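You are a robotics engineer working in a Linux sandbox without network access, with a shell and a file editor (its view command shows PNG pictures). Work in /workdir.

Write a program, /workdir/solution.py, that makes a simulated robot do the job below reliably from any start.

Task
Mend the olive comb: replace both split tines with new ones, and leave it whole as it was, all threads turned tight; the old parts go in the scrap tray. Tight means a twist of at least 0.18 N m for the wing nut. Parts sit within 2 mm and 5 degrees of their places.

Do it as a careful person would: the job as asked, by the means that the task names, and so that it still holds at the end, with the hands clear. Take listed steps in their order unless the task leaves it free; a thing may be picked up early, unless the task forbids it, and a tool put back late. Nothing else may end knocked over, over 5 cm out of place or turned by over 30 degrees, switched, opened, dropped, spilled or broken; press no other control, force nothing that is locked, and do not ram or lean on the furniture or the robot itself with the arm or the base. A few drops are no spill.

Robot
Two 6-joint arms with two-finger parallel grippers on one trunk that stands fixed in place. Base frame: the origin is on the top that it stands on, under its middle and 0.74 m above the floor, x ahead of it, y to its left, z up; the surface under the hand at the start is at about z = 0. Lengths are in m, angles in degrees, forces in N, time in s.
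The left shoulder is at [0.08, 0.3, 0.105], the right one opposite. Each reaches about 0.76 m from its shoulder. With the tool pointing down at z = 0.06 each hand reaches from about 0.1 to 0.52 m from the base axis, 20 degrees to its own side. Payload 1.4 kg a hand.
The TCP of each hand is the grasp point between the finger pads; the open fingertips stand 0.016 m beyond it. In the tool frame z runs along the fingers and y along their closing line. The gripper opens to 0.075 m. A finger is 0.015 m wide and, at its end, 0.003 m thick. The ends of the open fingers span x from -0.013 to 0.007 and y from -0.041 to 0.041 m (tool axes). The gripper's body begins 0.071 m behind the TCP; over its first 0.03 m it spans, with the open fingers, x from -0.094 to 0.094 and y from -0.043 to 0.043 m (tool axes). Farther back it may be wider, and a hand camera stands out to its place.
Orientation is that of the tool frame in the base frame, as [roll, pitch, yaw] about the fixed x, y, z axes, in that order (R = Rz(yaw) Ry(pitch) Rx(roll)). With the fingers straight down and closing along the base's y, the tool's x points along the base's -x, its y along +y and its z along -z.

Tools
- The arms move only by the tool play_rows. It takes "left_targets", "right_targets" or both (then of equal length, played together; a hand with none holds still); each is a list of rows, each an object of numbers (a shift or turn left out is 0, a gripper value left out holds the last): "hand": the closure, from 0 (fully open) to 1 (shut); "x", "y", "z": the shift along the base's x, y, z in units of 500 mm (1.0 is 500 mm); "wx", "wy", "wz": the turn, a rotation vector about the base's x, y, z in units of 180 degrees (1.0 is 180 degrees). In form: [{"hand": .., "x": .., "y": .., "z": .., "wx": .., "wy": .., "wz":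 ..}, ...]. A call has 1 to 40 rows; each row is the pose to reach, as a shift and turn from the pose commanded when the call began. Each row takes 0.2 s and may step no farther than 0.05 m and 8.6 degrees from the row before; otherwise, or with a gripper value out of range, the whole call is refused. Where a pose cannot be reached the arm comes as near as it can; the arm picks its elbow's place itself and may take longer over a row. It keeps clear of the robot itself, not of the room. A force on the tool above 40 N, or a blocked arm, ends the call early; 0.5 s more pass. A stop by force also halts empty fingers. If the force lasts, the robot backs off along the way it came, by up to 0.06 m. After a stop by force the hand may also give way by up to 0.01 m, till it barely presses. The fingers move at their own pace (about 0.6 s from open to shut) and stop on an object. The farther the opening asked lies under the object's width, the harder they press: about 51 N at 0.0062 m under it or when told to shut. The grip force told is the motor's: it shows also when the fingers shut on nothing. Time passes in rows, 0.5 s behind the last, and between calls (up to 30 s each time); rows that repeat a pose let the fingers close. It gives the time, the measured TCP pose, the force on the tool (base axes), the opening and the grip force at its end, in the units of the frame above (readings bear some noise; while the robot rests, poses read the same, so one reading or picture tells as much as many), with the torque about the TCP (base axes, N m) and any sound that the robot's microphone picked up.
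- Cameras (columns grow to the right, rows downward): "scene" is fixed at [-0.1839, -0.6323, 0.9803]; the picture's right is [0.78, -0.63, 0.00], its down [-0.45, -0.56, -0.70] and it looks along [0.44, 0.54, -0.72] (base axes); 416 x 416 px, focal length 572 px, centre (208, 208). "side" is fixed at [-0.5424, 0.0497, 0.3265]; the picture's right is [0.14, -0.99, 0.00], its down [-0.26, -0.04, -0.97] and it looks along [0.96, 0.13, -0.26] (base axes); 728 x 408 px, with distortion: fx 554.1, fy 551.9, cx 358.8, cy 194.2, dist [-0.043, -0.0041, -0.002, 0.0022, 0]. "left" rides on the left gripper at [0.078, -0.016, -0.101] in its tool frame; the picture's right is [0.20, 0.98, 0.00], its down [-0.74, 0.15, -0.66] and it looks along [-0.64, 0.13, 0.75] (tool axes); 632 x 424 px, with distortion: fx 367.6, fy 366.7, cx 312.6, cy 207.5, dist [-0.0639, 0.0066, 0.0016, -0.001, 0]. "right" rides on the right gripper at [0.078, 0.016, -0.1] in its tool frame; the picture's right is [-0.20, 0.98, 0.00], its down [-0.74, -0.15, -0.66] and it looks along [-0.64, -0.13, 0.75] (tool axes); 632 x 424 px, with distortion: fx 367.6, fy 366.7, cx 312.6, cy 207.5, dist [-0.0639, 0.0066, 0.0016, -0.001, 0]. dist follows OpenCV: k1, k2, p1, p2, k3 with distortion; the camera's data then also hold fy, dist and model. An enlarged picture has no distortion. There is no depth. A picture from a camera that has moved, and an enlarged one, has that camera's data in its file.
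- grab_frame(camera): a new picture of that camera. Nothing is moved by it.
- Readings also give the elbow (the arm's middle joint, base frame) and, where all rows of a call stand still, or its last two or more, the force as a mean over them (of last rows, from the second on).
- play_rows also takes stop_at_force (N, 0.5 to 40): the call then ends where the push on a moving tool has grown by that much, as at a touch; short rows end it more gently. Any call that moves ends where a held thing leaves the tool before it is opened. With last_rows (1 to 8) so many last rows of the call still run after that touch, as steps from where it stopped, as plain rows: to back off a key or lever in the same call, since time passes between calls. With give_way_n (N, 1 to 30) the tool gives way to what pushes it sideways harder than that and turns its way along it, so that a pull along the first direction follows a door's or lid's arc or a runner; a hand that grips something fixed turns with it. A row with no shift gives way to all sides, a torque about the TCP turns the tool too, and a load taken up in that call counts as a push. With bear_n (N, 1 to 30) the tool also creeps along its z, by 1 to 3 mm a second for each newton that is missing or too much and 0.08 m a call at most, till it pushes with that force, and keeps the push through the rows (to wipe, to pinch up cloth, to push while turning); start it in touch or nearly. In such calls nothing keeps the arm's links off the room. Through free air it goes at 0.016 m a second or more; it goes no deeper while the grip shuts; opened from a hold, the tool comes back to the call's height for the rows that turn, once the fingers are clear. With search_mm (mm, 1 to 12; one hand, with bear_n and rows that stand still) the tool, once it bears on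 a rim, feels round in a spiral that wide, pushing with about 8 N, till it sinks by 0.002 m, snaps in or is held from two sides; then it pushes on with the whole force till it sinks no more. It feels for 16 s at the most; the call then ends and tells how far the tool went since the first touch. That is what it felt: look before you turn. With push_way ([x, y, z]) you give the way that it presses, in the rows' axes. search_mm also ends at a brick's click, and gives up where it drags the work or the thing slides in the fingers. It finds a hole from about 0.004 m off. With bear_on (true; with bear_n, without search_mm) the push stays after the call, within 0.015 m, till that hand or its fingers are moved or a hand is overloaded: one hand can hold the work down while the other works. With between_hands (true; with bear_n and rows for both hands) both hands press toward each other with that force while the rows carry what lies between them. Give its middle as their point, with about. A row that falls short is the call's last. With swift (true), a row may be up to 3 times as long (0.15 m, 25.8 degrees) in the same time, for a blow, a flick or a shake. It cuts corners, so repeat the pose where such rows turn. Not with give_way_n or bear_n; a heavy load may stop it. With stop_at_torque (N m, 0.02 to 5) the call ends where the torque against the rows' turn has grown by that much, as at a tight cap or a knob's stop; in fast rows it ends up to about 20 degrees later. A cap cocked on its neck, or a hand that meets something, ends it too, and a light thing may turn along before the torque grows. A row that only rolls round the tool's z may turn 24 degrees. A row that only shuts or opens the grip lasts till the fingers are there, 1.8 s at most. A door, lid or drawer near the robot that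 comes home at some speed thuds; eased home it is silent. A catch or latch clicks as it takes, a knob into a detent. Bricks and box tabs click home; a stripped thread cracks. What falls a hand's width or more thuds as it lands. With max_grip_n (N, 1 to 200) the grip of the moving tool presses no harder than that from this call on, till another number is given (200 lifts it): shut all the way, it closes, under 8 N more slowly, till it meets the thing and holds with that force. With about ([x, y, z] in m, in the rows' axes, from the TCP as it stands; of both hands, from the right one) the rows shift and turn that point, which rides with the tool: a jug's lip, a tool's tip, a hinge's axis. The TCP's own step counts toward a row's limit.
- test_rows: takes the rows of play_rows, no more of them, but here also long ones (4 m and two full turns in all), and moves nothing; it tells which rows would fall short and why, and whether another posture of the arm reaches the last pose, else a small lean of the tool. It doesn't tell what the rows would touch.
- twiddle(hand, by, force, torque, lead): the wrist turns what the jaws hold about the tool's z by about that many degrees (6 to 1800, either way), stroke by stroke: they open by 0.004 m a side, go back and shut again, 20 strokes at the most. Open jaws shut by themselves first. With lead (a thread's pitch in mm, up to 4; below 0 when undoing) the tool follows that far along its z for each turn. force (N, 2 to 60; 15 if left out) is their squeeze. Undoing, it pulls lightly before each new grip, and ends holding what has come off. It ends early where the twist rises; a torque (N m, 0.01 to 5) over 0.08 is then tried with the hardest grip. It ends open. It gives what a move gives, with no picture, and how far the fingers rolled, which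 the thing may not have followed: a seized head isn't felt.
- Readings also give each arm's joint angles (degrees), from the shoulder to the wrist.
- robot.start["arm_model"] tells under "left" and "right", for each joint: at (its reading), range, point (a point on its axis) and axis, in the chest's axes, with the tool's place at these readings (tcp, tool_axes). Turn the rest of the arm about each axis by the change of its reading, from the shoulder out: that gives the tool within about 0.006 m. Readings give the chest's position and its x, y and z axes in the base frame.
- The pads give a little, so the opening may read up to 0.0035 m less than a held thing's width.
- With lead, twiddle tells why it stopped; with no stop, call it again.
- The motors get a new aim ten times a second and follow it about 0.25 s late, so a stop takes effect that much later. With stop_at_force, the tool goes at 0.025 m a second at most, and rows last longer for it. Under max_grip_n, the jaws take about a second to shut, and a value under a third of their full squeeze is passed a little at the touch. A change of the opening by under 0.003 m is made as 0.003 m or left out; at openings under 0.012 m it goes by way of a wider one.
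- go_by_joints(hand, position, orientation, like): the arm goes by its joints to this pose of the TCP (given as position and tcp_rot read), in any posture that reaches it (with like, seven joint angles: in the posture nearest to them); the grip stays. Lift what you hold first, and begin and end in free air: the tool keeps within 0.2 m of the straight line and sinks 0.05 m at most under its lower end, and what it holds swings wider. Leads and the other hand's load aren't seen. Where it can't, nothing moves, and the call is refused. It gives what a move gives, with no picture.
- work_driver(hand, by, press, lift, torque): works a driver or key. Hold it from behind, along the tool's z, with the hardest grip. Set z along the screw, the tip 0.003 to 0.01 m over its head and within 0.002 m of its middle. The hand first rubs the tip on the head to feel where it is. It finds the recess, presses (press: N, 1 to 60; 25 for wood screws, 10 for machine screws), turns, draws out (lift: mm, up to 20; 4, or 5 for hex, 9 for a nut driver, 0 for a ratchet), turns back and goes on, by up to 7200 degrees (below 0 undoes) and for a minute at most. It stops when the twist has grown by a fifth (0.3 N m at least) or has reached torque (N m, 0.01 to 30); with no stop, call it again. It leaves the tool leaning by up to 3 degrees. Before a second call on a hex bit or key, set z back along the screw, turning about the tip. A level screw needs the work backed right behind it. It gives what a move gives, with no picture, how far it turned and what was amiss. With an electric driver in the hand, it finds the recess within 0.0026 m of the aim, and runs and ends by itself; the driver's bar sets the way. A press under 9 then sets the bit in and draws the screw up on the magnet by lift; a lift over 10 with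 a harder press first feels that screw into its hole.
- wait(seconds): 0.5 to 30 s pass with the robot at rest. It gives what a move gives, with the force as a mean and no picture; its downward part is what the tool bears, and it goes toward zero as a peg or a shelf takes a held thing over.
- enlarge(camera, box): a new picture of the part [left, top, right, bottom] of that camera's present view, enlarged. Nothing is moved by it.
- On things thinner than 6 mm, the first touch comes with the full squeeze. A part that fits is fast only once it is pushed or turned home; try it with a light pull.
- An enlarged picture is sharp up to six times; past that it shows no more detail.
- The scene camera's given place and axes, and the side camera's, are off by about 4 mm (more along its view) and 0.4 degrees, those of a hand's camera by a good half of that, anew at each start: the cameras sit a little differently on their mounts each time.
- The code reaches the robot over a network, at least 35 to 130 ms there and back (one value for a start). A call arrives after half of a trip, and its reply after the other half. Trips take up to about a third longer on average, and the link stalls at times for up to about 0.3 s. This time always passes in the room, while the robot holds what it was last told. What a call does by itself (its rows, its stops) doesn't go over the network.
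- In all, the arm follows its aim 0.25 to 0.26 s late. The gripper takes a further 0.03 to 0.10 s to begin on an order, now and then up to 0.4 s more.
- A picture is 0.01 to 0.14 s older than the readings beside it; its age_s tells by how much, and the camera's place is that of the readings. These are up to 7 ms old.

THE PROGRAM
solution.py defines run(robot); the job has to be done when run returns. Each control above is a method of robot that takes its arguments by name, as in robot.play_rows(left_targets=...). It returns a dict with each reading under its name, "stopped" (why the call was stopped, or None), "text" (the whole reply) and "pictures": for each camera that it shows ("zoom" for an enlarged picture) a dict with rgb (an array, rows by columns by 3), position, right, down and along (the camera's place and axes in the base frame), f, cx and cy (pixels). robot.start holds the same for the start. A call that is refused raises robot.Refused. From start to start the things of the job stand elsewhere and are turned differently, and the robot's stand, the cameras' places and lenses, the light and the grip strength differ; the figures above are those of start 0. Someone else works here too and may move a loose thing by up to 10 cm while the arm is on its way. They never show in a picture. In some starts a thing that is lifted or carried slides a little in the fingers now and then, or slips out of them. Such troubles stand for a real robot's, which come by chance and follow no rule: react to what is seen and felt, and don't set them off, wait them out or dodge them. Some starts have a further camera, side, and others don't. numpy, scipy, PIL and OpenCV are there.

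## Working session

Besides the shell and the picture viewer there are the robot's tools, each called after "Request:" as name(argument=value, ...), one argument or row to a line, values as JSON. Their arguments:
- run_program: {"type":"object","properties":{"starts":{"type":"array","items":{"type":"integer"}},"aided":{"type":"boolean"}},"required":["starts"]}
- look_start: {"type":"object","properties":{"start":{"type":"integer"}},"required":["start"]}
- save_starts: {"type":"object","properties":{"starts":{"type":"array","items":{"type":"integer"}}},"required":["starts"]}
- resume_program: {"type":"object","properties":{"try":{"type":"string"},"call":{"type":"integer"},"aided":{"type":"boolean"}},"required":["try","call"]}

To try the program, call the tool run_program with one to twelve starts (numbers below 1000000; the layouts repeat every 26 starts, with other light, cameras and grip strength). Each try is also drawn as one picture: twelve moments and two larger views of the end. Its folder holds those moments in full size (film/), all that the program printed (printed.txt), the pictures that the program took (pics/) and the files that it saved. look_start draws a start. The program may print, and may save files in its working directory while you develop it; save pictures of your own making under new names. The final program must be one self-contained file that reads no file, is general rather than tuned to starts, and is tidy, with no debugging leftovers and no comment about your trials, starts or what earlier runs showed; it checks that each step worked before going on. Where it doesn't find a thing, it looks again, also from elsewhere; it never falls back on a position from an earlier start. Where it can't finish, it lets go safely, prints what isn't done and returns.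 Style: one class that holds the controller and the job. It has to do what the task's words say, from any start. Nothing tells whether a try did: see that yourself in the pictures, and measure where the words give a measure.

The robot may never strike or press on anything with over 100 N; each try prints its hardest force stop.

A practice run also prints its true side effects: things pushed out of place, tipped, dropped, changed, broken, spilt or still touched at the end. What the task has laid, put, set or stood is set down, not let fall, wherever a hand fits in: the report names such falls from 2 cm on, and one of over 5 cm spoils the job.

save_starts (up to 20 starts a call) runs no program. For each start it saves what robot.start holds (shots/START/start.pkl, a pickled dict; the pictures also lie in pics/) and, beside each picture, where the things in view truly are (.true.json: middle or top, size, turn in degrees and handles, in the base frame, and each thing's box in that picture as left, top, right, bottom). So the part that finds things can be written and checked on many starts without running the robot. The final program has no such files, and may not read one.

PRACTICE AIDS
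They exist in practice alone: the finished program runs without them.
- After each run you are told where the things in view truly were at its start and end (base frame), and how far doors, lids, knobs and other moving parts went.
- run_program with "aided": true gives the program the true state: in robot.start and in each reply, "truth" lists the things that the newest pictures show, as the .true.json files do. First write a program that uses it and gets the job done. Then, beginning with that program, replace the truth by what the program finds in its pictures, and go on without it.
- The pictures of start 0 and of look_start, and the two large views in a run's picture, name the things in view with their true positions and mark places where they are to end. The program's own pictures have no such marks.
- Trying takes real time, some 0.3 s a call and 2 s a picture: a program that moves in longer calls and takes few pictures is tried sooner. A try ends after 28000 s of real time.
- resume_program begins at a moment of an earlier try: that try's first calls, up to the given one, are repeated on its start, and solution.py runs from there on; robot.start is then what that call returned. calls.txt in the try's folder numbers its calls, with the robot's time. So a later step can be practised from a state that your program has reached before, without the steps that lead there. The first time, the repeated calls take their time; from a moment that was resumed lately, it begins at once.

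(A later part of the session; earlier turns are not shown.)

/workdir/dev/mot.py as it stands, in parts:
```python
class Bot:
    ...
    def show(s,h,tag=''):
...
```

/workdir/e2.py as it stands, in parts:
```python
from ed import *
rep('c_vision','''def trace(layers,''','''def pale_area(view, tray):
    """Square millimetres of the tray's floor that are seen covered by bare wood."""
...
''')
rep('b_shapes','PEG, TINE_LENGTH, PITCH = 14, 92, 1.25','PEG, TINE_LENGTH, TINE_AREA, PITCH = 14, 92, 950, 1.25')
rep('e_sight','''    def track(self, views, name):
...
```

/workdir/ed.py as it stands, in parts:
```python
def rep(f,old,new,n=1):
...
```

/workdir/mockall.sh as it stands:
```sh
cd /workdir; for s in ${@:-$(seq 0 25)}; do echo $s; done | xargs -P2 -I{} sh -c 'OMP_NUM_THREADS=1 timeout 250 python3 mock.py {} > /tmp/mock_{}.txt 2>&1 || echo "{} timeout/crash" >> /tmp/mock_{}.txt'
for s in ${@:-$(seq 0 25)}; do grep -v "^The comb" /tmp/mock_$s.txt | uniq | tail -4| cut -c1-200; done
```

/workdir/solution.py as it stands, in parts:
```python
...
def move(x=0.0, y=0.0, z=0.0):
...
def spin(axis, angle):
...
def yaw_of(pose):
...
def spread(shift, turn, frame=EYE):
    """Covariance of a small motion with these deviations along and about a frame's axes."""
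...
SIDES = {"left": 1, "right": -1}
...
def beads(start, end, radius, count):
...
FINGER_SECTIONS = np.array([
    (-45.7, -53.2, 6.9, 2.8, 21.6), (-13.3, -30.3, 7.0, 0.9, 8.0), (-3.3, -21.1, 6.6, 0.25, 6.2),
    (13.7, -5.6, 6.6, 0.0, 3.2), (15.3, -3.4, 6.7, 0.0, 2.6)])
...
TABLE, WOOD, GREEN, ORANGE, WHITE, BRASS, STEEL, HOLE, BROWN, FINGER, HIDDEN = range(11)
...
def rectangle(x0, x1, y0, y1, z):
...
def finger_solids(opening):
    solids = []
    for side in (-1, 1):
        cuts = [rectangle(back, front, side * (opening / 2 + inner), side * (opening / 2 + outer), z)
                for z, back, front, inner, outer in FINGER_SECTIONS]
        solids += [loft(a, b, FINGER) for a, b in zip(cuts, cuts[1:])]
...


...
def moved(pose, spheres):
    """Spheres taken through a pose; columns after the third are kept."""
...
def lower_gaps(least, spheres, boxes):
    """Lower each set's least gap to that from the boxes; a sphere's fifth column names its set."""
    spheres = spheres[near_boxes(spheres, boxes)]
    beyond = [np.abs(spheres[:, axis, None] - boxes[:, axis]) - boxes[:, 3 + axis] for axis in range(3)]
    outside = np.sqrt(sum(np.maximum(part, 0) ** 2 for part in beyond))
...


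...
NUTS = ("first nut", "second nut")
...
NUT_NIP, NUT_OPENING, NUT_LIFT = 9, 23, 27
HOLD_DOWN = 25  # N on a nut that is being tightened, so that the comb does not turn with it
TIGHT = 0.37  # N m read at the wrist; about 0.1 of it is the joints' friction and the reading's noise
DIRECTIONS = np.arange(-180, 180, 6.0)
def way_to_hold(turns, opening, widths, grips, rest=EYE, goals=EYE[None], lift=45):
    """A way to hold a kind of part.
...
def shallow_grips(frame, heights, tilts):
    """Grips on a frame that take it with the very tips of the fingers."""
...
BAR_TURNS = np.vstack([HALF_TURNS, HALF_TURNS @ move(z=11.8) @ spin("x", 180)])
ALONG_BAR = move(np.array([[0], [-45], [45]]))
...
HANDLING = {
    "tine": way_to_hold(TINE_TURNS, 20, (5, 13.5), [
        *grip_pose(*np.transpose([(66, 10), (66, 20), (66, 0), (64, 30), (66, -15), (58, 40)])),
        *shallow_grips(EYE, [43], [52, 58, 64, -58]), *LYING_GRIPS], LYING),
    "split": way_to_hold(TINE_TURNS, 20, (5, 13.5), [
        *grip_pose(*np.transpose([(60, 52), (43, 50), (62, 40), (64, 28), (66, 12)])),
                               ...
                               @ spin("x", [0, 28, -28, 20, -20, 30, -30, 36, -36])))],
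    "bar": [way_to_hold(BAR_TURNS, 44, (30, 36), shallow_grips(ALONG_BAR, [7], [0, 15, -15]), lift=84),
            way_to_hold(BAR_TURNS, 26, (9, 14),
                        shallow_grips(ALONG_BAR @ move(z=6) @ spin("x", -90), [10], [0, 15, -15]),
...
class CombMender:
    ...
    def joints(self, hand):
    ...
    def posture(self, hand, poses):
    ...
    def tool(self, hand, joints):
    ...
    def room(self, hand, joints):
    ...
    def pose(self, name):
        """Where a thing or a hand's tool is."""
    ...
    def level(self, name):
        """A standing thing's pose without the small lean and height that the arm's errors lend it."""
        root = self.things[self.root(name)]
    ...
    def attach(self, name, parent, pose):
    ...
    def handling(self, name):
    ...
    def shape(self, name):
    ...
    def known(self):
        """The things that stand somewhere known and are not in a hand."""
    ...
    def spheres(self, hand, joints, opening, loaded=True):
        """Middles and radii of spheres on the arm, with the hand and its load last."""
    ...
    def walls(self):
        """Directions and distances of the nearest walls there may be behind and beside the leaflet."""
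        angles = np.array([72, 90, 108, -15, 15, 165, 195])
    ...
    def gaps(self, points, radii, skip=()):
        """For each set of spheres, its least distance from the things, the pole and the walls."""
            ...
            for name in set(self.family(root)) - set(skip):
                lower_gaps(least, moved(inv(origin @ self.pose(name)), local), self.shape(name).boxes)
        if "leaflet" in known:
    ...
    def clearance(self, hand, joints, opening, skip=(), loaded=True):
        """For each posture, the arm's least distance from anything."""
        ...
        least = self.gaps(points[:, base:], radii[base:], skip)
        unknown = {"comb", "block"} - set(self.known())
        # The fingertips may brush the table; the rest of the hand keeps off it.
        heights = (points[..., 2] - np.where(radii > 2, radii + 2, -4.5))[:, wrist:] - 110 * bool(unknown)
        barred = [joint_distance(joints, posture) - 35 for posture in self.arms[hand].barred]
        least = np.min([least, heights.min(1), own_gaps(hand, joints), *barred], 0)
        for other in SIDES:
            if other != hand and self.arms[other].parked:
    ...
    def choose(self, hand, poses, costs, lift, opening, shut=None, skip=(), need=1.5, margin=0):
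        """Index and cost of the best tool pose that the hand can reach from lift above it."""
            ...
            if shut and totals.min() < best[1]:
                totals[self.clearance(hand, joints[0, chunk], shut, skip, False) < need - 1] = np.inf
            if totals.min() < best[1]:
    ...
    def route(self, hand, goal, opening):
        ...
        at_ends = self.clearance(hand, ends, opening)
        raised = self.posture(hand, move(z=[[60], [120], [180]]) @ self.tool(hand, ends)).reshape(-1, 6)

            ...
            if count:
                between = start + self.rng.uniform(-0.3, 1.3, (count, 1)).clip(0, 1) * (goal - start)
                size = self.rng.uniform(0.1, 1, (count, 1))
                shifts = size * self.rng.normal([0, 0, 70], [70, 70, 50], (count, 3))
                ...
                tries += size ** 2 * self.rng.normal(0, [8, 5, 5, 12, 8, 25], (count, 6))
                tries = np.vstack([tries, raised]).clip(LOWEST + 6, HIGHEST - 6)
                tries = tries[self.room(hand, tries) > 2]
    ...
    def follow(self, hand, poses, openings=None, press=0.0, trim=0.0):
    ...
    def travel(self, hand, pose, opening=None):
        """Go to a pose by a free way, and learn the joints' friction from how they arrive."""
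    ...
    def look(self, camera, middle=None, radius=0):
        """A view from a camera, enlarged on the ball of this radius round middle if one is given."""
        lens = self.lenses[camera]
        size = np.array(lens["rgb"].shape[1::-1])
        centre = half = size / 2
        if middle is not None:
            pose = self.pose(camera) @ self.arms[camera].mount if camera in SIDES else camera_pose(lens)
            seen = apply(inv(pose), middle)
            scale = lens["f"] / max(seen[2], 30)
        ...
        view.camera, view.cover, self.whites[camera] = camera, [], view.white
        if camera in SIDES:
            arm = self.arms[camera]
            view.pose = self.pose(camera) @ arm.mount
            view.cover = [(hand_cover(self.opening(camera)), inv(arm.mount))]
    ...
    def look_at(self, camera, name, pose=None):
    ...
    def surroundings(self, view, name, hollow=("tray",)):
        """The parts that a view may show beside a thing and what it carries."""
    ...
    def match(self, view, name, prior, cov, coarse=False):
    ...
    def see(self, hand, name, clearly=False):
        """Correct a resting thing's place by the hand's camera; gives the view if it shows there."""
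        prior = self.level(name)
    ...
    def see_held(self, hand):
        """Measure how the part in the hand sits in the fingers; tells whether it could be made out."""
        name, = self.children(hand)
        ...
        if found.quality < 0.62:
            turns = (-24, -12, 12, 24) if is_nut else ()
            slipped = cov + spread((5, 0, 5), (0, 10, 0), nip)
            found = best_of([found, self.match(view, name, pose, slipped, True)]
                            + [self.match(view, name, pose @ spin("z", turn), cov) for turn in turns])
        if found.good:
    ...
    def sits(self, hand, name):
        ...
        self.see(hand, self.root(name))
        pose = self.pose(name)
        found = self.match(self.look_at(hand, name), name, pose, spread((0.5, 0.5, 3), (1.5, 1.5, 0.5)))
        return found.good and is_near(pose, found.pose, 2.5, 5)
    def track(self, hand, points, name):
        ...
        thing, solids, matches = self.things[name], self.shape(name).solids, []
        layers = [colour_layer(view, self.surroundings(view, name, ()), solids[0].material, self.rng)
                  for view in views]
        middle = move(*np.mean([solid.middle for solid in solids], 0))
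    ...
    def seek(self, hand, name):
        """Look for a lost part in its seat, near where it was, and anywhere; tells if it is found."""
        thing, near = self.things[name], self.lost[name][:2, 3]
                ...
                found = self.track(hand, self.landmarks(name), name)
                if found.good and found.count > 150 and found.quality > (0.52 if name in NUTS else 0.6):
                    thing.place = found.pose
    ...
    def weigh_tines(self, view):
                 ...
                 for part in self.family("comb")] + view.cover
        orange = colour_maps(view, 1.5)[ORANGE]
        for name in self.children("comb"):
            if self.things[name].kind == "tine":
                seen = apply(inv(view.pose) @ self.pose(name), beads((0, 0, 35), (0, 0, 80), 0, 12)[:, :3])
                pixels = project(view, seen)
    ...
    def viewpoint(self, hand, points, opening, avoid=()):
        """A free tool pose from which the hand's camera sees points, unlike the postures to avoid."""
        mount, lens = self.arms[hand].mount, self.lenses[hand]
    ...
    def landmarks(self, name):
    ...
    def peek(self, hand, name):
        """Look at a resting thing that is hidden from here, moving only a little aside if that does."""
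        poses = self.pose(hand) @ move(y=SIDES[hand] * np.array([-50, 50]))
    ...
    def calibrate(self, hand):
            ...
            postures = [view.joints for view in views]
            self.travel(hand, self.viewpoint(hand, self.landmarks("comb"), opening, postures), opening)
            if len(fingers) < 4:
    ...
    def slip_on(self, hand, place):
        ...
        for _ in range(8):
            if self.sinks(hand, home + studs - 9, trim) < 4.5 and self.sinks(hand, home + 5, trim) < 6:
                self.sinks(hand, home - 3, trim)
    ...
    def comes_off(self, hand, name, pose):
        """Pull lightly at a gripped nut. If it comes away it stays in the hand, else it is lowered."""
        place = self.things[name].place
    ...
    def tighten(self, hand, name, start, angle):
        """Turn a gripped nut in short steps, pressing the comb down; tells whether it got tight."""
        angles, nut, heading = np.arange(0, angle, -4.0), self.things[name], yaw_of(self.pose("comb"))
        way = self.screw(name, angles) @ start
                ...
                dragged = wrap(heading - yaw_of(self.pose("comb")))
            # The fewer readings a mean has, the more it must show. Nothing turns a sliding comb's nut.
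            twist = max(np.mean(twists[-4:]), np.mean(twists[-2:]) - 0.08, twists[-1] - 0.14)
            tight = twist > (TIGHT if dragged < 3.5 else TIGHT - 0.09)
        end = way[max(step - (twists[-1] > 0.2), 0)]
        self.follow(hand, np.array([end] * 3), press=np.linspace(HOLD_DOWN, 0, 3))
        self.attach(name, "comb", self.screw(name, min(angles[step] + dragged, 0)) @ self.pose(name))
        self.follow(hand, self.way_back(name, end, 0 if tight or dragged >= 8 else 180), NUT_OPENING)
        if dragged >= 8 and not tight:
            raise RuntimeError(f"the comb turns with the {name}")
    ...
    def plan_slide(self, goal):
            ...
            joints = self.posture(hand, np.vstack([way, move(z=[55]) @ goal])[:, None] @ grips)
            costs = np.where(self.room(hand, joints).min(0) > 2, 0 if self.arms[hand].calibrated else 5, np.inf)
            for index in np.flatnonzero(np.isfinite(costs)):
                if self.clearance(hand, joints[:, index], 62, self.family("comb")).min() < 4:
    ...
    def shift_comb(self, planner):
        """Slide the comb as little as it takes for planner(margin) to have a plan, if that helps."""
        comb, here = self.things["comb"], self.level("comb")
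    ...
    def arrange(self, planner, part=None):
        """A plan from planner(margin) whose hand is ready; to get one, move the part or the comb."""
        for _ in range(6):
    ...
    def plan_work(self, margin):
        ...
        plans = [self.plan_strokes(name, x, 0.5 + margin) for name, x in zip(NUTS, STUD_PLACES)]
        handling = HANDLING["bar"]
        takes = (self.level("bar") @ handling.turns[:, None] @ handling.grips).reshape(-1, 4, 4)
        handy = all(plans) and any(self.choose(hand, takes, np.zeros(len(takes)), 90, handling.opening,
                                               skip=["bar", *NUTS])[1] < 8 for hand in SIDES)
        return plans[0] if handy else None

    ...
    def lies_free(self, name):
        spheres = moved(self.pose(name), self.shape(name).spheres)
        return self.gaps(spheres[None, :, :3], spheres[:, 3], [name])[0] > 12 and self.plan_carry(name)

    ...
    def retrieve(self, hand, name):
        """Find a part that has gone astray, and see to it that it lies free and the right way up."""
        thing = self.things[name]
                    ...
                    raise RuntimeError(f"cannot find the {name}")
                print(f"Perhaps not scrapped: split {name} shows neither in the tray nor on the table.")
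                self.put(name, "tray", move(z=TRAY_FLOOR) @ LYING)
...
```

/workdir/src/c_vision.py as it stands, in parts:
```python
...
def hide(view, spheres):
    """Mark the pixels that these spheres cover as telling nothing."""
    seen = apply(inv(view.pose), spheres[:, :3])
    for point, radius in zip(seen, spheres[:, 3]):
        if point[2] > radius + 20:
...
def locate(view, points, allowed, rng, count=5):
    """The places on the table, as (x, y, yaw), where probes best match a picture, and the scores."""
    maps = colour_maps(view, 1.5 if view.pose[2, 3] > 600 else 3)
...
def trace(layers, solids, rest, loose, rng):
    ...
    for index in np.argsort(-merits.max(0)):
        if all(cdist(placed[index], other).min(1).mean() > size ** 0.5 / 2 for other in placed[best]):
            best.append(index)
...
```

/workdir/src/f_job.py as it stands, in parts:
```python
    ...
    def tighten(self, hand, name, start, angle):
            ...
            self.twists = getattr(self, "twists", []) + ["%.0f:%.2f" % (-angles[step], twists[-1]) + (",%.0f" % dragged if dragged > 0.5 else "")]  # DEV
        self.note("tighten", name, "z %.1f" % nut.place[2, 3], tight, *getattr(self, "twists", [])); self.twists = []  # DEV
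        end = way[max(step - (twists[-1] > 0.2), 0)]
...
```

```bash
cd /workdir && python3 - <<'E'
from ed import *
rep('b_shapes','''        cuts = [rectangle(back, front, side * (opening / 2 + inner), side * (opening / 2 + outer), z)
                for z, back, front, inner, outer in FINGER_SECTIONS]''','''        pad = side * opening / 2
        cuts = [rectangle(back, front, pad + side * inner, pad + side * outer, z)
                for z, back, front, inner, outer in FINGER_SECTIONS]''')
rep('b_shapes','''    beyond = [np.abs(spheres[:, axis, None] - boxes[:, axis]) - boxes[:, 3 + axis] for axis in range(3)]''','''    beyond = [np.abs(spheres[:, k, None] - boxes[:, k]) - boxes[:, 3 + k] for k in range(3)]''')
rep('c_vision','The places on the table, as (x, y, yaw), where probes best match a picture, and the scores.','The scores and places (x, y, yaw) on the table at which probes best match a picture.')
rep('c_vision','''        if all(cdist(placed[index], other).min(1).mean() > size ** 0.5 / 2 for other in placed[best]):''','''        if all(cdist(placed[index], kept).min(1).mean() > size ** 0.5 / 2 for kept in placed[best]):''')
rep('d_robot',"about 0.1 of it is the joints' friction and the reading's noise","about 0.1 of it is the joints' friction and noise")
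rep('d_robot','''    "bar": [way_to_hold(BAR_TURNS, 44, (30, 36), shallow_grips(ALONG_BAR, [7], [0, 15, -15]), lift=84),''','''    "bar": [way_to_hold(BAR_TURNS, 44, (30, 36),
                        shallow_grips(ALONG_BAR, [7], [0, 15, -15]), lift=84),''')
rep('d_robot',"A standing thing's pose without the small lean and height that the arm's errors lend it.","A standing thing's pose without the lean and height that the arm's errors lend it.")
rep('d_robot',"Directions and distances of the nearest walls there may be behind and beside the leaflet.","Directions and least distances of any walls behind and beside the leaflet.")
rep('d_robot','''                lower_gaps(least, moved(inv(origin @ self.pose(name)), local), self.shape(name).boxes)''','''                place = origin @ self.pose(name)
                lower_gaps(least, moved(inv(place), local), self.shape(name).boxes)''')
rep('d_robot','''        unknown = {"comb", "block"} - set(self.known())
        # The fingertips may brush the table; the rest of the hand keeps off it.
        heights = (points[..., 2] - np.where(radii > 2, radii + 2, -4.5))[:, wrist:] - 110 * bool(unknown)
''','''        # The fingertips may brush the table; the rest of the hand keeps off it.
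        heights = (points[..., 2] - np.where(radii > 2, radii + 2, -4.5))[:, wrist:]
        if {"comb", "block"} - set(self.known()):
            heights -= 110  # tines may stand anywhere
''')
rep('d_robot','''                totals[self.clearance(hand, joints[0, chunk], shut, skip, False) < need - 1] = np.inf''','''                gaps = self.clearance(hand, joints[0, chunk], shut, skip, False)
                totals[gaps < need - 1] = np.inf''')
rep('d_robot','''        raised = self.posture(hand, move(z=[[60], [120], [180]]) @ self.tool(hand, ends)).reshape(-1, 6)''','''        raised = self.posture(hand, move(z=[[60], [120], [180]]) @ self.tool(hand, ends))''')
rep('d_robot','np.vstack([tries, raised])','np.vstack([tries, *raised])')
rep('d_robot','''                between = start + self.rng.uniform(-0.3, 1.3, (count, 1)).clip(0, 1) * (goal - start)
''','''                shares = self.rng.uniform(-0.3, 1.3, (count, 1)).clip(0, 1)
                between = start + shares * (goal - start)
''')
rep('e_sight',"A view from a camera, enlarged on the ball of this radius round middle if one is given.","A view from a camera, enlarged on the ball of this radius round any middle given.")
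rep('e_sight','''            pose = self.pose(camera) @ self.arms[camera].mount if camera in SIDES else camera_pose(lens)
            seen''','''            pose = self.pose(camera) @ arm.mount if arm else camera_pose(lens)
            seen''')
rep('e_sight','''        lens = self.lenses[camera]
''','''        lens, arm = self.lenses[camera], self.arms.get(camera)
''')
rep('e_sight','''        if camera in SIDES:
            arm = self.arms[camera]
            view.pose''','''        if arm:
            view.pose''')
rep('e_sight',"Correct a resting thing's place by the hand's camera; gives the view if it shows there.","Correct a resting thing's place by the hand's camera; gives the view if it shows.")
rep('e_sight',"Measure how the part in the hand sits in the fingers; tells whether it could be made out.","Measure how the part held sits in the fingers; tells whether it could be made out.")
rep('e_sight','''            turns = (-24, -12, 12, 24) if is_nut else ()
''','''            turned = pose @ spin("z", [-24, -12, 12, 24]) if is_nut else ()
''')
rep('e_sight','''[self.match(view, name, pose @ spin("z", turn), cov) for turn in turns])''','''[self.match(view, name, prior, cov) for prior in turned])''')
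rep('e_sight','''        pose = self.pose(name)
        found = self.match(self.look_at(hand, name), name, pose, spread((0.5, 0.5, 3), (1.5, 1.5, 0.5)))''','''        pose, cov = self.pose(name), spread((0.5, 0.5, 3), (1.5, 1.5, 0.5))
        found = self.match(self.look_at(hand, name), name, pose, cov)''')
rep('e_sight','''        layers = [colour_layer(view, self.surroundings(view, name, ()), solids[0].material, self.rng)
''','''        material = solids[0].material
        layers = [colour_layer(view, self.surroundings(view, name, ()), material, self.rng)
''')
rep('e_sight',"Look for a lost part in its seat, near where it was, and anywhere; tells if it is found.","Whether a lost part is found: in its seat, near where it was, or anywhere else.")
rep('e_sight','''                if found.good and found.count > 150 and found.quality > (0.52 if name in NUTS else 0.6):''','''                least = 0.52 if name in NUTS else 0.6
                if found.good and found.count > 150 and found.quality > least:''')
rep('e_sight','''        orange = colour_maps(view, 1.5)[ORANGE]
''','''        orange, shank = colour_maps(view, 1.5)[ORANGE], np.linspace((0, 0, 35), (0, 0, 80), 12)
''')
rep('e_sight','beads((0, 0, 35), (0, 0, 80), 0, 12)[:, :3])','shank)')
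rep('e_sight',"A free tool pose from which the hand's camera sees points, unlike the postures to avoid.","A free tool pose whose camera sees the points, in a posture unlike those to avoid.")
rep('e_sight',"Look at a resting thing that is hidden from here, moving only a little aside if that does.","Look at a resting thing that is hidden from here, from a little aside if that does.")
rep('e_sight','''            self.travel(hand, self.viewpoint(hand, self.landmarks("comb"), opening, postures), opening)''','''            viewpoint = self.viewpoint(hand, self.landmarks("comb"), opening, postures)
            self.travel(hand, viewpoint, opening)''')
rep('f_job','''            if self.sinks(hand, home + studs - 9, trim) < 4.5 and self.sinks(hand, home + 5, trim) < 6:''','''            entered = self.sinks(hand, home + studs - 9, trim) < 4.5
            if entered and self.sinks(hand, home + 5, trim) < 6:''')
rep('f_job',"Pull lightly at a gripped nut. If it comes away it stays in the hand, else it is lowered.","Whether a gripped nut comes away at a light pull; if not, the hand is lowered again.")
rep('f_job','''        angles, nut, heading = np.arange(0, angle, -4.0), self.things[name], yaw_of(self.pose("comb"))''','''        angles, heading = np.arange(0, angle, -4.0), yaw_of(self.pose("comb"))''')
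rep('f_job','"z %.1f" % nut.place[2, 3], tight','"z %.1f" % self.things[name].place[2, 3], tight')
rep('f_job','''            # The fewer readings a mean has, the more it must show. Nothing turns a sliding comb's nut.
            twist = max(np.mean(twists[-4:]), np.mean(twists[-2:]) - 0.08, twists[-1] - 0.14)
''','''            # The fewer readings a mean has, the more it must show.
            twist = max(np.mean(twists[-4:]), np.mean(twists[-2:]) - 0.08, twists[-1] - 0.14)
            # Once the comb slides along the twist cannot grow, so a smaller margin has to do.
''')
rep('f_job','''        self.attach(name, "comb", self.screw(name, min(angles[step] + dragged, 0)) @ self.pose(name))
        self.follow(hand, self.way_back(name, end, 0 if tight or dragged >= 8 else 180), NUT_OPENING)
''','''        turned, back = min(angles[step] + dragged, 0), 0 if tight or dragged >= 8 else 180
        self.attach(name, "comb", self.screw(name, turned) @ self.pose(name))
        self.follow(hand, self.way_back(name, end, back), NUT_OPENING)
''')
rep('f_job','''            costs = np.where(self.room(hand, joints).min(0) > 2, 0 if self.arms[hand].calibrated else 5, np.inf)
            for index in np.flatnonzero(np.isfinite(costs)):''','''            reached = self.room(hand, joints).min(0) > 2
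            costs = np.where(reached, 0 if self.arms[hand].calibrated else 5, np.inf)
            for index in np.flatnonzero(reached):''')
rep('f_job',"Slide the comb as little as it takes for planner(margin) to have a plan, if that helps.","Slide the comb just so far that planner(margin) has a plan; tells whether it did.")
rep('f_job',"A plan from planner(margin) whose hand is ready; to get one, move the part or the comb.","A plan from planner(margin) with its hand ready; the part or the comb may be moved.")
rep('f_job','''        handling = HANDLING["bar"]
        takes = (self.level("bar") @ handling.turns[:, None] @ handling.grips).reshape(-1, 4, 4)
        handy = all(plans) and any(self.choose(hand, takes, np.zeros(len(takes)), 90, handling.opening,
                                               skip=["bar", *NUTS])[1] < 8 for hand in SIDES)
        return plans[0] if handy else None''','''        takes, opening = self.level("bar") @ HANDLING["bar"].grips, HANDLING["bar"].opening
        costs = (self.choose(hand, takes, np.zeros(len(takes)), 90, opening, skip=["bar", *NUTS])[1]
                 for hand in SIDES)
        return plans[0] if all(plans) and min(costs) < 8 else None''')
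rep('f_job','''        return self.gaps(spheres[None, :, :3], spheres[:, 3], [name])[0] > 12 and self.plan_carry(name)''','''        gap, = self.gaps(spheres[None, :, :3], spheres[:, 3], [name])
        return gap > 12 and self.plan_carry(name)''')
rep('f_job',"Find a part that has gone astray, and see to it that it lies free and the right way up.","Find a part that has gone astray, and see that it lies free and the right way up.")
rep('f_job','split {name} shows neither in the tray nor on the table.','split {name} cannot be seen anywhere.')
E
python3 build.py final; awk 'length>100{print FNR": "length": "$0}' solution.py | cut -c1-150; cat src/c_vision.py
```

```text
2382 lines
# ------------------------------------------------------------------------------------ vision
# A "part" is a list of solids with its pose; a model is a list of parts in the model's frame.


def camera_pose(picture):
    pose = move(*np.array(picture["position"]) * 1000)
    left, _, right = np.linalg.svd(np.c_[picture["right"], picture["down"], picture["along"]])
    pose[:3, :3] = left @ right
    return pose


def make_view(picture, pose, white=None):
    """An undistorted picture with its colour features; pose is that of its camera."""
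    rgb, focal = picture["rgb"], picture["f"]
    centre = np.array([picture["cx"], picture["cy"]]) - 0.5
    if "dist" in picture:
        lens, plain = (np.array([(focal, 0, centre[0]), (0, fy, centre[1]), (0, 0, 1)])
                       for fy in (picture["fy"], focal))
        rgb = cv2.undistort(rgb, lens, np.array(picture["dist"], float), None, plain)
    image = rgb.astype(np.float32)
    smooth = cv2.GaussianBlur(image, (0, 0), 0.7)
    logs = np.log(smooth + 12)
    features = np.dstack([logs[..., 0] - logs[..., 1], logs[..., 2] - logs[..., 1],
                          np.log(smooth.mean(2) + 25)])
    sample = features[::4, ::4].reshape(-1, 3)
    sample = sample[(sample[:, 2] > 4.3) & (np.abs(sample[:, :2] - [0.1, -0.1]).max(1) < 0.3)]
    if white is None or len(sample) > features[::4, ::4, 0].size / 3:
        white = np.median(sample[:, :2], 0) if len(sample) else np.zeros(2, np.float32)
    features[..., :2] -= white
    return Record(image=image, features=features, white=white, focal=focal, centre=centre,
                  pose=pose, size=np.array(rgb.shape[1::-1]), maps={},
                  shown=np.ones(rgb.shape[:2], np.uint8))


def hide(view, spheres):
    """Mark the pixels that these spheres cover as telling nothing."""
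    seen = apply(inv(view.pose), spheres[:, :3])
    for point, radius in zip(seen, spheres[:, 3]):
        if point[2] > radius + 20:
            size = max(radius, 5) * view.focal * norm(point) / point[2] ** 2
            cv2.circle(view.shown, project(view, point).astype(int).tolist(), int(size) + 1, 0, -1)


def project(view, points):
    """Pixels of points given in the camera's frame."""
    return points[..., :2] / np.maximum(points[..., 2:], 1) * view.focal + view.centre


def rays_of(view, pixels):
    rays = np.concatenate([(pixels - view.centre) / view.focal, np.ones((len(pixels), 1))], 1)
    return rays / norm(rays, axis=1, keepdims=True)


def sample_at(image, pixels):
    pixels = pixels.astype(np.float32)
    return cv2.remap(image, pixels[..., 0], pixels[..., 1], cv2.INTER_LINEAR,
                     borderMode=cv2.BORDER_REPLICATE)


def cast(parts, rays):
    """Range, material and normal of what each ray from the camera meets first."""
    reach, normal = np.full(len(rays), np.inf), np.zeros((len(rays), 3))
    material = np.zeros(len(rays), int)
    for solids, pose in parts:
        eye, local = inv(pose)[:3, 3], rays @ pose[:3, :3]
        for solid in solids:
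            to_middle = solid.middle - eye
            near = np.flatnonzero((local @ to_middle) ** 2
                                  > to_middle @ to_middle - solid.radius ** 2)
            if len(near):
                slope = local[near] @ solid.normals.T + 1e-12
                crossing = (solid.levels - solid.normals @ eye) / slope
                entries = np.where(slope < 0, crossing, -np.inf)
                entry, leave = entries.max(1), np.where(slope > 0, crossing, np.inf).min(1)
                hit = (entry > 0) & (entry < leave) & (entry < reach[near])
                reach[near[hit]], material[near[hit]] = entry[hit], solid.material
                normal[near[hit]] = solid.normals[entries[hit].argmax(1)] @ pose[:3, :3].T
    return reach, material, normal


def outline(view, model, pose, others=(), gap=5, side=2.0, margin=4):
    """Points on the model's visible edges, with the materials on either side of each."""
    points, tangents, owners = [], [], []
    for solids, place in model:
        eye = inv(pose @ place)[:3, 3]
        for solid in solids:
            facing, (f, g) = solid.normals @ eye > solid.levels, solid.faces
            sharp = (solid.normals[f] * solid.normals[g]).sum(1) < 0.75
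            shown = (facing[f] != facing[g]) | (facing[f] & sharp)
            starts, spans = solid.starts[shown], (solid.ends - solid.starts)[shown]
            scale = view.focal / max(norm(solid.middle - eye), 50)
            ends = np.r_[0, np.cumsum(norm(spans, axis=1))]
            marks = np.arange(gap / 2, ends[-1] * scale, gap) / scale
            edge = np.searchsorted(ends, marks) - 1
            units = spans[edge] / norm(spans[edge], axis=1, keepdims=True)
            points.append(apply(place, starts[edge] + (marks - ends[edge])[:, None] * units))
            tangents.append(units @ place[:3, :3].T)
            owners.append(np.full(len(edge), solid.material))
    points, tangents, owners = np.vstack(points), np.vstack(tangents), np.concatenate(owners)
    seen = apply(pose, points)
    pixels = project(view, seen)
    run = project(view, seen + 0.1 * tangents @ pose[:3, :3].T) - pixels
    length = norm(run, axis=1)
    keep = ((seen[:, 2] > 20) & (pixels > margin).all(1) & (pixels < view.size - margin).all(1)
            & (length * seen[:, 2] > 0.03 * view.focal))
    points, seen, pixels, owners = points[keep], seen[keep], pixels[keep], owners[keep]
    normals = run[keep, ::-1] * [1, -1] / length[keep, None]
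    parts = [(solids, pose @ place) for solids, place in model] + list(others)
    probes = np.vstack([pixels - side * normals, pixels + side * normals, pixels])
    reach, material, facing = (np.split(v, 3) for v in cast(parts, rays_of(view, probes)))
    before, after = material[:2]
    keep = ((reach[2] > norm(seen, axis=1) - 1) & (before != HIDDEN) & (after != HIDDEN)
            & ((before != after) | ((facing[0] * facing[1]).sum(1) < 0.6))
            & ((before == owners) | (after == owners)))
    keep &= view.shown[tuple(np.clip(pixels, 0, view.size - 1).astype(int).T[::-1])] > 0
    if (owners == FINGER).all():
        keep &= before != after
    return Record(points=points[keep], pixels=pixels[keep], normals=normals[keep],
                  before=before[keep], after=after[keep])


def edge_slopes(view, pose, edges):
    """How far each edge point moves across its edge for a small motion of the model."""
    seen = apply(pose, edges.points)
    inward = -(edges.normals * seen[:, :2]).sum(1) / seen[:, 2]
    slopes = np.c_[edges.normals, inward] * view.focal / seen[:, 2:] @ pose[:3, :3]
    return np.c_[slopes, np.cross(edges.points, slopes) * RAD]


def edge_candidates(view, edges, reach):
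    """Offsets and merits of the four best steps in the picture across each edge point."""
    step = max(0.5, reach / 16)
    offsets, width = np.arange(-reach, reach + 1e-6, step), max(1.0, step * 1.2)
    across = edges.normals[:, None]

    def strip(image, where):
        pixels = edges.pixels[:, None] + where[..., None] * across
        return sum(sample_at(image, pixels + k * across[..., ::-1] * [1, -1])
                   for k in (-1.2, 0, 1.2)) / 3

    change, wide = (strip(view.features, offsets + w) - strip(view.features, offsets - w)
                    for w in (width, width + 1.2))
    wanted = TINTS[edges.after] - TINTS[edges.before]
    size = norm(wanted, axis=1)
    tinted = ((size > 0.2) & (edges.before != HOLE) & (edges.after != HOLE))[:, None]
    agreement = (wide[..., :2] * wanted[:, None]).sum(2) / np.maximum(size, 0.2)[:, None] ** 2
    brighter = np.isin(edges.before, (HOLE, FINGER)) * 1.0 - np.isin(edges.after, (HOLE, FINGER))
    gate = np.where(tinted, np.clip(3 * agreement, 0.03, 1),
                    np.where(brighter[:, None] * change[..., 2] < 0, 0.05, 0.5))
    strength = norm(change * [0.7, 0.7, 1], axis=2)
    peak = np.zeros_like(strength, bool)
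    peak[:, 1:-1] = (strength[:, 1:-1] > strength[:, :-2]) & (strength[:, 1:-1] >= strength[:, 2:])
    merit = peak * gate * strength ** 2 / (strength ** 2 + 0.0064) * np.minimum(0.6 + strength, 1)
    best = np.argsort(-merit, 1)[:, :4]
    # An edge lies where the plain picture is half-way between its two sides.
    around = np.linspace(-2, 2, 9) * width
    profile = strip(view.image, (offsets[best][..., None] + around).reshape(len(best), -1))
    rise = np.diff(profile.reshape(len(best), 4, 9, 3), axis=2)
    weight = np.maximum((rise * rise[:, :, 2:6].sum(2, keepdims=True)).sum(3), 0) ** 2 + 1e-9
    centred = (weight * (around[1:] + around[:-1]) / 2).sum(2) / weight.sum(2)
    return offsets[best] + centred, np.take_along_axis(merit, best, 1)


def fit(sights, prior, cov, start=None, reaches=(14, 7, 3)):
    """Pull a model onto the edges in pictures; sights are (view, model, others).

    Poses are in the camera's frame. Gives the pose, its covariance and the share of edges met.
    """
    pose, stiffness = prior if start is None else start, inv(cov)
    for reach in reaches:
        found = []
        for view, model, others in sights:
            edges = outline(view, model, pose, others, side=np.clip(reach / 4, 1.5, 3))
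            if len(edges.points) >= 12:
                found.append((*edge_candidates(view, edges, reach), edge_slopes(view, pose, edges)))
                view.edges = edges  # DEV
        if not found:
            return Record(pose=pose, cov=cov, quality=0.0, count=0)
        offsets, merits, slopes = (np.vstack(column) for column in zip(*found))
        motion, moved = np.zeros(6), to_vector(inv(prior) @ pose)
        for blur in (*np.geomspace(reach * 0.6, max(0.6, reach * 0.12), 10), 0.9):
            misses = offsets - (slopes @ motion)[:, None]
            pulls = merits * np.exp(-0.5 * (misses / blur) ** 2)
            miss = (pulls * misses).sum(1) / (pulls.sum(1) + 1e-9)
            trust = pulls.sum(1) / (pulls.sum(1) + 0.15)
            weighted = slopes.T * trust / (3 * blur) ** 2
            normal = weighted @ slopes + stiffness
            motion += np.linalg.solve(normal, weighted @ miss - stiffness @ (motion + moved))
        pose = pose @ from_vector(motion)
    if len(sights) == 1:  # DEV
        view.marks = getattr(view, "marks", []) + [(edges.pixels + edges.normals * (slopes @ motion)[:, None], trust)]  # DEV
    return Record(pose=pose, cov=inv(normal), quality=trust.mean(), count=len(trust))


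def best_of(matches):
    """Of rival matches, the one that the picture bears out most."""
    return max(matches, key=lambda found: (found.good, (found.quality - 0.4) * found.count ** 0.4))


def colour_maps(view, blur):
    """For each material, how much every pixel looks like it."""
    if blur not in view.maps:
        tint, light = view.features[..., :2], view.features[..., 2]
        size = norm(tint, axis=2) + 1e-6
        maps = np.zeros((len(TINTS),) + light.shape, np.float32)
        for material, width, least, most in ((WOOD, 0.3, 0.4, 2.3), (GREEN, 0.65, 0.15, 9),
                                             (ORANGE, 0.22, 0.4, 9), (BRASS, 0.4, 0.3, 9),
                                             (BROWN, 0.35, 0.4, 2.3)):
            full = norm(TINTS[material])
            angle = np.arccos(np.clip(tint @ TINTS[material] / full / size, -1, 1))
            maps[material] = (np.exp(-0.5 * (angle / width) ** 2)
                              * np.clip((size / full - least) / 0.25, 0, 1)
                              * np.clip((most - size / full) / 0.6, 0, 1))
        dull, bright = np.percentile(light, [35, 96])
        maps[WHITE] = (np.clip((light - dull) / max(bright - dull, 0.4), 0, 1) ** 2
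                       * np.clip((0.35 - size) / 0.15, 0, 1))
        steps = np.hypot(cv2.Sobel(light, -1, 1, 0), cv2.Sobel(light, -1, 0, 1))
        maps[STEEL] = np.clip(steps / 0.5 - 0.2, 0, 1) * np.clip((0.4 - size) / 0.15, 0, 1)
        view.maps[blur] = np.array([cv2.GaussianBlur(m, (0, 0), blur) for m in maps])
    return view.maps[blur]


def search(sight, prior, cov, rng):
    """A coarse pose near the prior, by trying many against the picture's colours."""
    view, model, others = sight
    motion, scatter, stiffness = np.zeros(6), cov, inv(cov)
    for blur, count in ((6, 3000), (4, 900), (2, 900), (2, 500)):
        pose = prior @ from_vector(motion)
        edges = outline(view, model, pose, others, gap=9, margin=-60 if blur == 6 else 0)
        keep = np.flatnonzero(edges.before != edges.after)
        if len(keep) < 8:
            break
        keep = keep[::len(keep) // 150 + 1]
        maps = colour_maps(view, blur)
        tries = np.vstack([motion, rng.multivariate_normal(motion, scatter, count)])
        pixels = project(view, apply(prior @ from_vector(tries), edges.points[keep]))
        score = -0.01 * len(keep) ** 0.5 * (tries @ stiffness * tries).sum(1)
        for sign in (-1, 1):
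            at = np.rint(pixels + sign * 5 * edges.normals[keep]).astype(int)
            inside = ((at >= 0) & (at < view.size)).all(2)
            x, y = np.moveaxis(np.clip(at, 0, view.size - 1), -1, 0)
            contrast = maps[edges.after[keep], y, x] - maps[edges.before[keep], y, x]
            score += sign * (inside * contrast).sum(1)
        best = tries[np.argsort(-score)[:12]]
        motion, scatter = best[0], np.cov(best.T) * 0.25 + scatter * 0.06
    return prior @ from_vector(motion)


def locate(view, points, allowed, rng, count=5):
    """The scores and places (x, y, yaw) on the table at which probes best match a picture."""
    maps = colour_maps(view, 1.5 if view.pose[2, 3] > 600 else 3)
    materials, weights, to_camera = points[:, 3].astype(int), points[:, 4], inv(view.pose)

    def scores(places):
        seen = apply(to_camera @ planar(*places.T), points[:, :3])
        at = np.rint(project(view, seen)).astype(int)
        x, y = np.moveaxis(np.clip(at, 0, view.size - 1), -1, 0)
        known = ((at >= 0) & (at < view.size)).all(2) & (seen[..., 2] > 40) & (view.shown[y, x] > 0)
        return np.where(known, maps[materials, y, x], 0.25) @ weights

    # Each try lays one probe, turned at random, on a pixel of its colour.
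    tries = []
    for material in np.unique(materials):
        odds = ((maps[material] * view.shown).astype(float) ** 2).ravel() + 1e-9
        y, x = np.unravel_index(rng.choice(len(odds), 6000, p=odds / odds.sum()), view.shown.shape)
        rays = rays_of(view, np.c_[x, y]) @ view.pose[:3, :3].T
        probe = rng.choice(points[(materials == material) & (weights > 0), :3], len(x))
        reach = (probe[:, 2] - view.pose[2, 3]) / np.minimum(rays[:, 2], -1e-3)
        yaw = rng.uniform(-180, 180, len(x))
        origin = (view.pose[:3, 3] + reach[:, None] * rays
                  - (spin("z", yaw)[:, :3, :3] @ probe[..., None])[..., 0])
        tries.append(np.c_[origin[:, :2], yaw])
    tries = np.vstack(tries)
    tries = tries[allowed(tries)]
    size = norm(points[:, :2], axis=1).max()
    scale = np.array([1, 1, 1.5 / size / RAD]) * (4 + size / 15)
    found, first = [], np.concatenate([scores(part) for part in np.array_split(tries, 60)])
    while len(tries) and len(found) < 3 * count:
        place = tries[first.argmax()]
        apart = norm(np.c_[tries[:, :2] - place[:2], wrap(tries[:, 2] - place[2])] / scale, axis=1)
        tries, first = tries[apart > 3], first[apart > 3]
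        for width in (1, 0.7, 0.4, 0.2):
            near = np.vstack([place, place + rng.normal(0, width, (50, 3)) * scale])
            merit = scores(near)
            place = near[merit.argmax()]
        found.append((merit.max(), place))
    best = []
    for merit, place in sorted(found, key=lambda item: -item[0]):
        if all(norm(np.r_[place[:2] - other[:2], wrap(place[2] - other[2])] / scale) > 1.5
               for _, other in best):
            best.append((merit, place))
    return best[:count]


def disc(radius):
    return cv2.getStructuringElement(cv2.MORPH_ELLIPSE, [2 * int(radius) + 3] * 2)


def colour_layer(view, parts, material, rng):
    """For every third pixel, how much it shows a material rather than the known parts behind it.

    Also gives the ranges beyond which the pixels tell nothing, and rays through that colour.
    """
    y, x = np.mgrid[1:view.size[1]:3, 1:view.size[0]:3]
    rays = rays_of(view, np.c_[x.ravel(), y.ravel()])
    reach, known = (layer.reshape(x.shape) for layer in cast(parts, rays)[:2])
    per_mm = view.focal / view.pose[2, 3] / 3
    if material == WHITE:  # has no tint to go by, but is narrow and lighter than all round it
        ridges = cv2.morphologyEx(view.features[y, x, 2], cv2.MORPH_TOPHAT, disc(9 * per_mm))
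        colour, alike = np.clip(3 * ridges - 0.5, 0, 1), known != TABLE
    else:
        contrast = TINTS[material] - TINTS[known]
        share = (((view.features[y, x, :2] - TINTS[known]) * contrast).sum(2)
                 / (contrast ** 2).sum(2).clip(0.05))
        unlike = np.where(known == TABLE, 1, np.clip(2.5 * share - 0.75, 0, 1))
        colour, alike = colour_maps(view, 1.5)[material][y, x] * unlike, known == material
    alike = cv2.dilate(np.uint8(alike), disc((5 if material == WHITE else 2) * per_mm))
    reach = np.where(alike | (view.shown[y, x] == 0), 0, reach + 4)
    colour = cv2.GaussianBlur(colour, (0, 0), 1)
    odds = (colour.astype(float) ** 3 * (reach > 80)).ravel() + 1e-9
    return view, colour, reach, rng.choice(rays, 4000, p=odds / odds.sum())


def pale_area(view, tray):
    """Square millimetres of the tray's floor that are seen covered by bare wood."""
    x, y = np.mgrid[-58:59, -73:74]
    floor, eye = np.dstack([x, y, 0 * x + 10]), (inv(tray) @ view.pose)[:3, 3]
    at_rim = floor + (eye - floor) * 18 / (eye[2] - 10)
    pixels = project(view, apply(inv(view.pose) @ tray, floor))
    covered = cast(view.cover, rays_of(view, pixels.reshape(-1, 2)))[1].reshape(x.shape) > 0
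    within = np.maximum(abs(at_rim), abs(floor))[..., :2] < [57, 72]
    shown = (within & (pixels > 0) & (pixels < view.size)).all(2) & ~covered
    tints = cv2.GaussianBlur(sample_at(view.features, pixels), (0, 0), 1.5)
    yellow = cv2.morphologyEx(tints[..., 0] - tints[..., 1], cv2.MORPH_TOPHAT, disc(14))
    pale = shown & (yellow > 0.06) & (tints[..., 2] > np.median(tints[..., 2]) - 0.3)
    return cv2.morphologyEx(np.uint8(pale), cv2.MORPH_OPEN, disc(1), borderValue=0).sum()


def trace(layers, solids, rest, loose, rng):
    """Poses in which a part fills the pixels of its colour in the layers of several views.

    It lies on the table in the attitude rest or, if loose, anyhow and maybe on other things.
    """
    points = np.vstack([rng.dirichlet(np.full(len(solid.starts), 1 / len(solid.starts)),
                                      int(3 * solid.radius ** 0.7)) @ solid.starts
                        for solid in solids if solid.material == solids[0].material])
    resting = apply(rest, points)
    middle, size = (resting.min(0) + resting.max(0)) / 2, np.ptp(points, axis=0).max()
    freedom = np.array([1, 1, loose, 1, loose, loose])

    def poses(tries):
        x, y, z, yaw, pitch, roll = tries.T
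        turn = spin("z", yaw) @ spin("y", pitch) @ spin("x", roll)
        return move(x, y, z + middle[2]) @ turn @ move(*-middle) @ rest

    def scores(tries, fine):
        """How many points lie on the colour and, if fine, how much of the colour on points."""
        placed = apply(poses(tries), points)
        total = len(layers) * (np.minimum(placed[..., 2].min(1) + 2, 0) / 20 - tries[:, 2] / 1500)
        for view, colour, reach, rays in layers:
            seen = apply(inv(view.pose), placed)
            at, ranges = (project(view, seen) // 3).astype(int), norm(seen, axis=2)
            inside = np.clip(at, 0, np.array(colour.shape[::-1]) - 1)
            x, y = np.moveaxis(inside, -1, 0)
            told = (at == inside).all(2) & (ranges < reach[y, x])
            total += np.where(told, colour[y, x], 0.25).mean(1)
            if fine:
                nearest = (seen / ranges[..., None] @ rays[:70].T).max(1)
                apart = np.arccos(nearest.clip(max=1)) * ranges[:, :1]
                total += np.exp(-apart ** 2 / size).mean(1)
        return total

    # Each try lays one of the part's points on the ray through a pixel of its colour.
    found = []
    for view, _, _, rays in layers:
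        rays, count = rays @ view.pose[:3, :3].T, len(rays)
        tries = freedom * np.c_[np.zeros((count, 2)), 100 * rng.random(count) ** 3,
                                rng.normal(0, [360, 25, 360], (count, 3))]
        point = apply(poses(tries), rng.choice(points, (count, 1)))[:, 0] - view.pose[:3, 3]
        tries[:, :2] = (point[:, 2:] / np.minimum(rays[:, 2:], -1e-3) * rays - point)[:, :2]
        found.append(tries[np.argsort(-scores(tries, False))[:10]])
    found = np.vstack(found)
    for width in np.geomspace(1.5, 0.12, 14):
        steps = rng.normal(0, [3, 3, 3, 400 / size, 400 / size, 25], (20, len(found), 6))
        near = np.concatenate([[found], found + steps * width * freedom])
        merits = np.array([scores(tries, True) for tries in near])
        found = near[merits.argmax(0), np.arange(len(found))]
    best, placed = [], apply(poses(found), points)
    for index in np.argsort(-merits.max(0)):
        if all(cdist(placed[index], kept).min(1).mean() > size ** 0.5 / 2 for kept in placed[best]):
            best.append(index)
    found = found[best[:3]]
    end_for_end = found * [1, 1, 1, 1, -1, 1] + [0, 0, 0, 180, 0, 0]
    return [*poses(found), *poses(end_for_end)]
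```

```bash
cd /workdir && python3 build.py troubles=25 && time bash mockall.sh 2>&1 | tail -40
```

```text
2491 lines
0 Pr[ 339 -251] l6:5.0 l18:3.4 l/2 l/0 (75) T419@74 l/0 (74) T334@75 l/5 l/3 l/2 l6:5.0 l/0 l6:5.0 l18:3.4 l/0 l18:3.4 l6:5.0 sim 612 cpu 16
1 Pr[ 374 -245] l18:3.2 l18:3.4 l/0 r/0 (72) T284@70 r/0 (75) T258@76 l/1 l/1 l/0 l18:3.2 l/0 l18:3.2 r18:3.5 relay l/1 r/0 r18:3.5 l18:3.2 sim 631 cpu 18
2 Pr[ 273 -300] l18:3.4 r18:2.0 l/5 r/0 (75) T278@76 r/0 (74) T283@75 l/1 l/3 l/5 l18:3.4 l/0 l18:3.4 r18:2.0 r/0 r18:2.0 l18:3.4 sim 636 cpu 13
3 back2 l6:2.2 l18:3.2 l/2 l/0 (72) T285@74 l/0 (75) T292@76 l/3 l/1 l/2 l6:2.2 l/0 l6:2.2 l18:3.2 l/0 l18:3.2 l6:2.2 sim 611 cpu 13
4 back2 l18:3.2 l6:3.0 l/3 r/0 (72) T271@71 r/0 (74) T316@71 l/1 l/1 l/3 l18:3.2 l/0 l18:3.2 l6:3.0 l/0 l6:3.0 l18:3.2 sim 613 cpu 16
5 back3 slide[ 21. -23.   6.] l0:5.2 l18:3.2 l/2 l/0 (78) T331@75 l/0 (77) T353@73 l/3 l/1 l/2 l0:5.2 l/0 l0:5.2 l18:3.2 l/0 l18:3.2 l0:5.2 sim 626 cpu 49
6 back4 r18:3.2 r12:0.7 r/0 r/0 (72) T417@63 r/4 (51) T385@57 r/1 r/1 r/0 r18:3.2 r/0 r18:3.2 r12:0.7 r/0 r12:0.7 r18:3.2 sim 603 cpu 18
7 Pr[ 245 -407] slide[ 28. -33.  10.] l18:3.2 l18:3.4 l/0 l/0 (76) T309@76 l/0 (79) T301@72 l/1 l/1 l/0 l18:3.2 l/0 l18:3.2 l18:3.4 l/0 l18:3.4 l18:3.2 sim 630 cpu 52
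8 back2 slide[-49.  30.  -7.] l6:3.1 l18:3.2 l/2 l/0 (76) T289@73 l/0 (77) T259@74 l/5 l/3 l/2 l6:3.1 l/0 l6:3.1 l18:3.2 l/0 l18:3.2 l6:3.1 sim 630 cpu 51
9 Pr[ 273 -300] l6:5.6 l18:2.7 l/2 l/0 (80) T336@72 l/0 (78) T305@74 l/5 l/3 l/2 l6:5.6 l/0 l6:5.6 l18:2.7 l/0 l18:2.7 l6:5.6 sim 607 cpu 12
10 back2 slide[-11.   0.   4.] l6:2.5 l18:2.6 l/2 l/0 (72) T266@75 l/0 (77) T331@76 l/3 l/3 l/2 l6:2.5 l/0 l6:2.5 l18:2.6 l/0 l18:2.6 l6:2.5 sim 620 cpu 15
11 Pr[ 197 -463] slide[-17. -22.   5.] slide[ -7. -11.   3.] r6:2.3 l6:2.3 l/3 r/0 (75) T295@74 r/0 (79) T313@65 l/1 r/5 l/3 r6:2.3 r/0 r6:2.3 l6:2.3 l/0 l6:2.3 r6:2.3 sim 682 cpu 58
12 Pr[ 273 -300] slide[-87. -41.  21.] l6:3.5 l18:3.2 l/2 l/0 (81) T283@76 l/0 (73) T335@76 l/7 l/3 l/2 l6:3.5 l/0 l6:3.5 l18:3.2 l/0 l18:3.2 l6:3.5 sim 629 cpu 46
13 Pr[ 261 -373] l18:3.4 l18:3.2 l/0 l/0 (71) T290@74 l/0 (81) T255@74 l/5 l/3 l/0 l18:3.4 l/0 l18:3.4 l18:3.2 l/0 l18:3.2 l18:3.4 sim 599 cpu 14
14 Pr[ 223 -437] back3 slide[-31.   4.   9.] l18:2.3 l6:2.7 l/5 r/3 (46) T397@57 r/0 (36) T337@61 l/1 l/1 l/5 l18:2.3 l/0 l18:2.3 l6:2.7 l/0 l6:2.7 l18:2.3 back3 sim 646 cpu 39
15 Pr[ 133 -501] back3 l18:2.3 r0:5.2 r/1 l/0 (70) T339@74 r/0 (75) T313@67 r/1 r/1 r/1 l18:2.3 l/0 l18:2.3 r0:5.2 r/0 r0:5.2 l18:2.3 sim 640 cpu 18
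16 Pr[  60 -513] back2 l18:3.3 r0:3.3 r/1 r/0 (75) T332@74 r/0 (74) T306@70 r/1 r/1 r/1 l18:3.3 l/0 l18:3.3 r0:3.3 r/0 r0:3.3 l18:3.3 sim 628 cpu 16
17 Pr[ 374 -245] slide[22. -6.  9.] l6:6.5 l18:2.5 l/0 l/0 (67) T386@75 l/2 (70) T393@74 l/3 l/1 l/0 l6:6.5 l/0 l6:6.5 l18:2.5 l/0 l18:2.5 l6:6.5 sim 630 cpu 41
18 back5 slide[30. 26. -9.] l18:3.0 l18:3.2 l/0 l/0 (72) T321@76 l/0 (77) T282@73 l/3 l/3 l/0 l18:3.0 l/0 l18:3.0 l18:3.2 l/0 l18:3.2 l18:3.0 sim 622 cpu 42
19 back3 r6:2.4 l6:6.8 r/0 r/0 (77) T269@70 r/0 (78) T275@69 l/1 r/5 r/0 r6:2.4 r/0 r6:2.4 l6:6.8 l/0 l6:6.8 r6:2.4 sim 638 cpu 15
20 Pr[ 378 -300] l18:3.1 l6:6.1 l/3 r/0 (72) T266@72 r/0 (76) T285@66 l/1 l/1 l/3 l18:3.1 l/0 l18:3.1 l6:6.1 l/0 l6:6.1 l18:3.1 sim 610 cpu 16
21 Pr[ 245 -407] slide[29. -0.  0.] l18:3.2 l18:3.3 l/0 l/0 (80) T278@73 l/0 (69) T290@76 l/1 l/1 l/0 l18:3.2 l/0 l18:3.2 l18:3.3 l/0 l18:3.3 l18:3.2 sim 629 cpu 33
22 back3 slide[ 23. -10.   7.] l6:6.4 l18:3.2 l/2 l/0 (80) T272@76 l/0 (76) T294@75 l/3 l/3 l/2 l6:6.4 l/0 l6:6.4 l18:3.2 l/0 l18:3.2 l6:6.4 sim 635 cpu 38
23 Pr[ 197 -463] slide[-1. -7. -5.] r18:3.2 r18:3.4 r/1 r/0 (79) T291@73 r/0 (77) T304@74 l/1 r/5 r/1 r18:3.2 r/0 r18:3.2 r18:3.4 r/0 r18:3.4 r18:3.2 sim 635 cpu 20
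24 Pr[ 270 -337] l18:3.4 l18:3.2 l/0 l/0 (79) T318@73 l/0 (76) T294@75 l/5 l/3 l/0 l18:3.4 l/0 l18:3.4 l18:3.2 l/0 l18:3.2 l18:3.4 sim 608 cpu 13
25 Pr[ 270 -337] slide[12.  4.  5.] l6:7.3 l18:2.1 l/0 l/0 (80) T288@71 l/0 (76) T376@74 l/3 l/3 l/0 l6:7.3 l/0 l6:7.3 l18:2.1 l/0 l18:2.1 l6:7.3 sim 616 cpu 17
real	6m0.537s
user	11m33.268s
sys	0m5.837s
```

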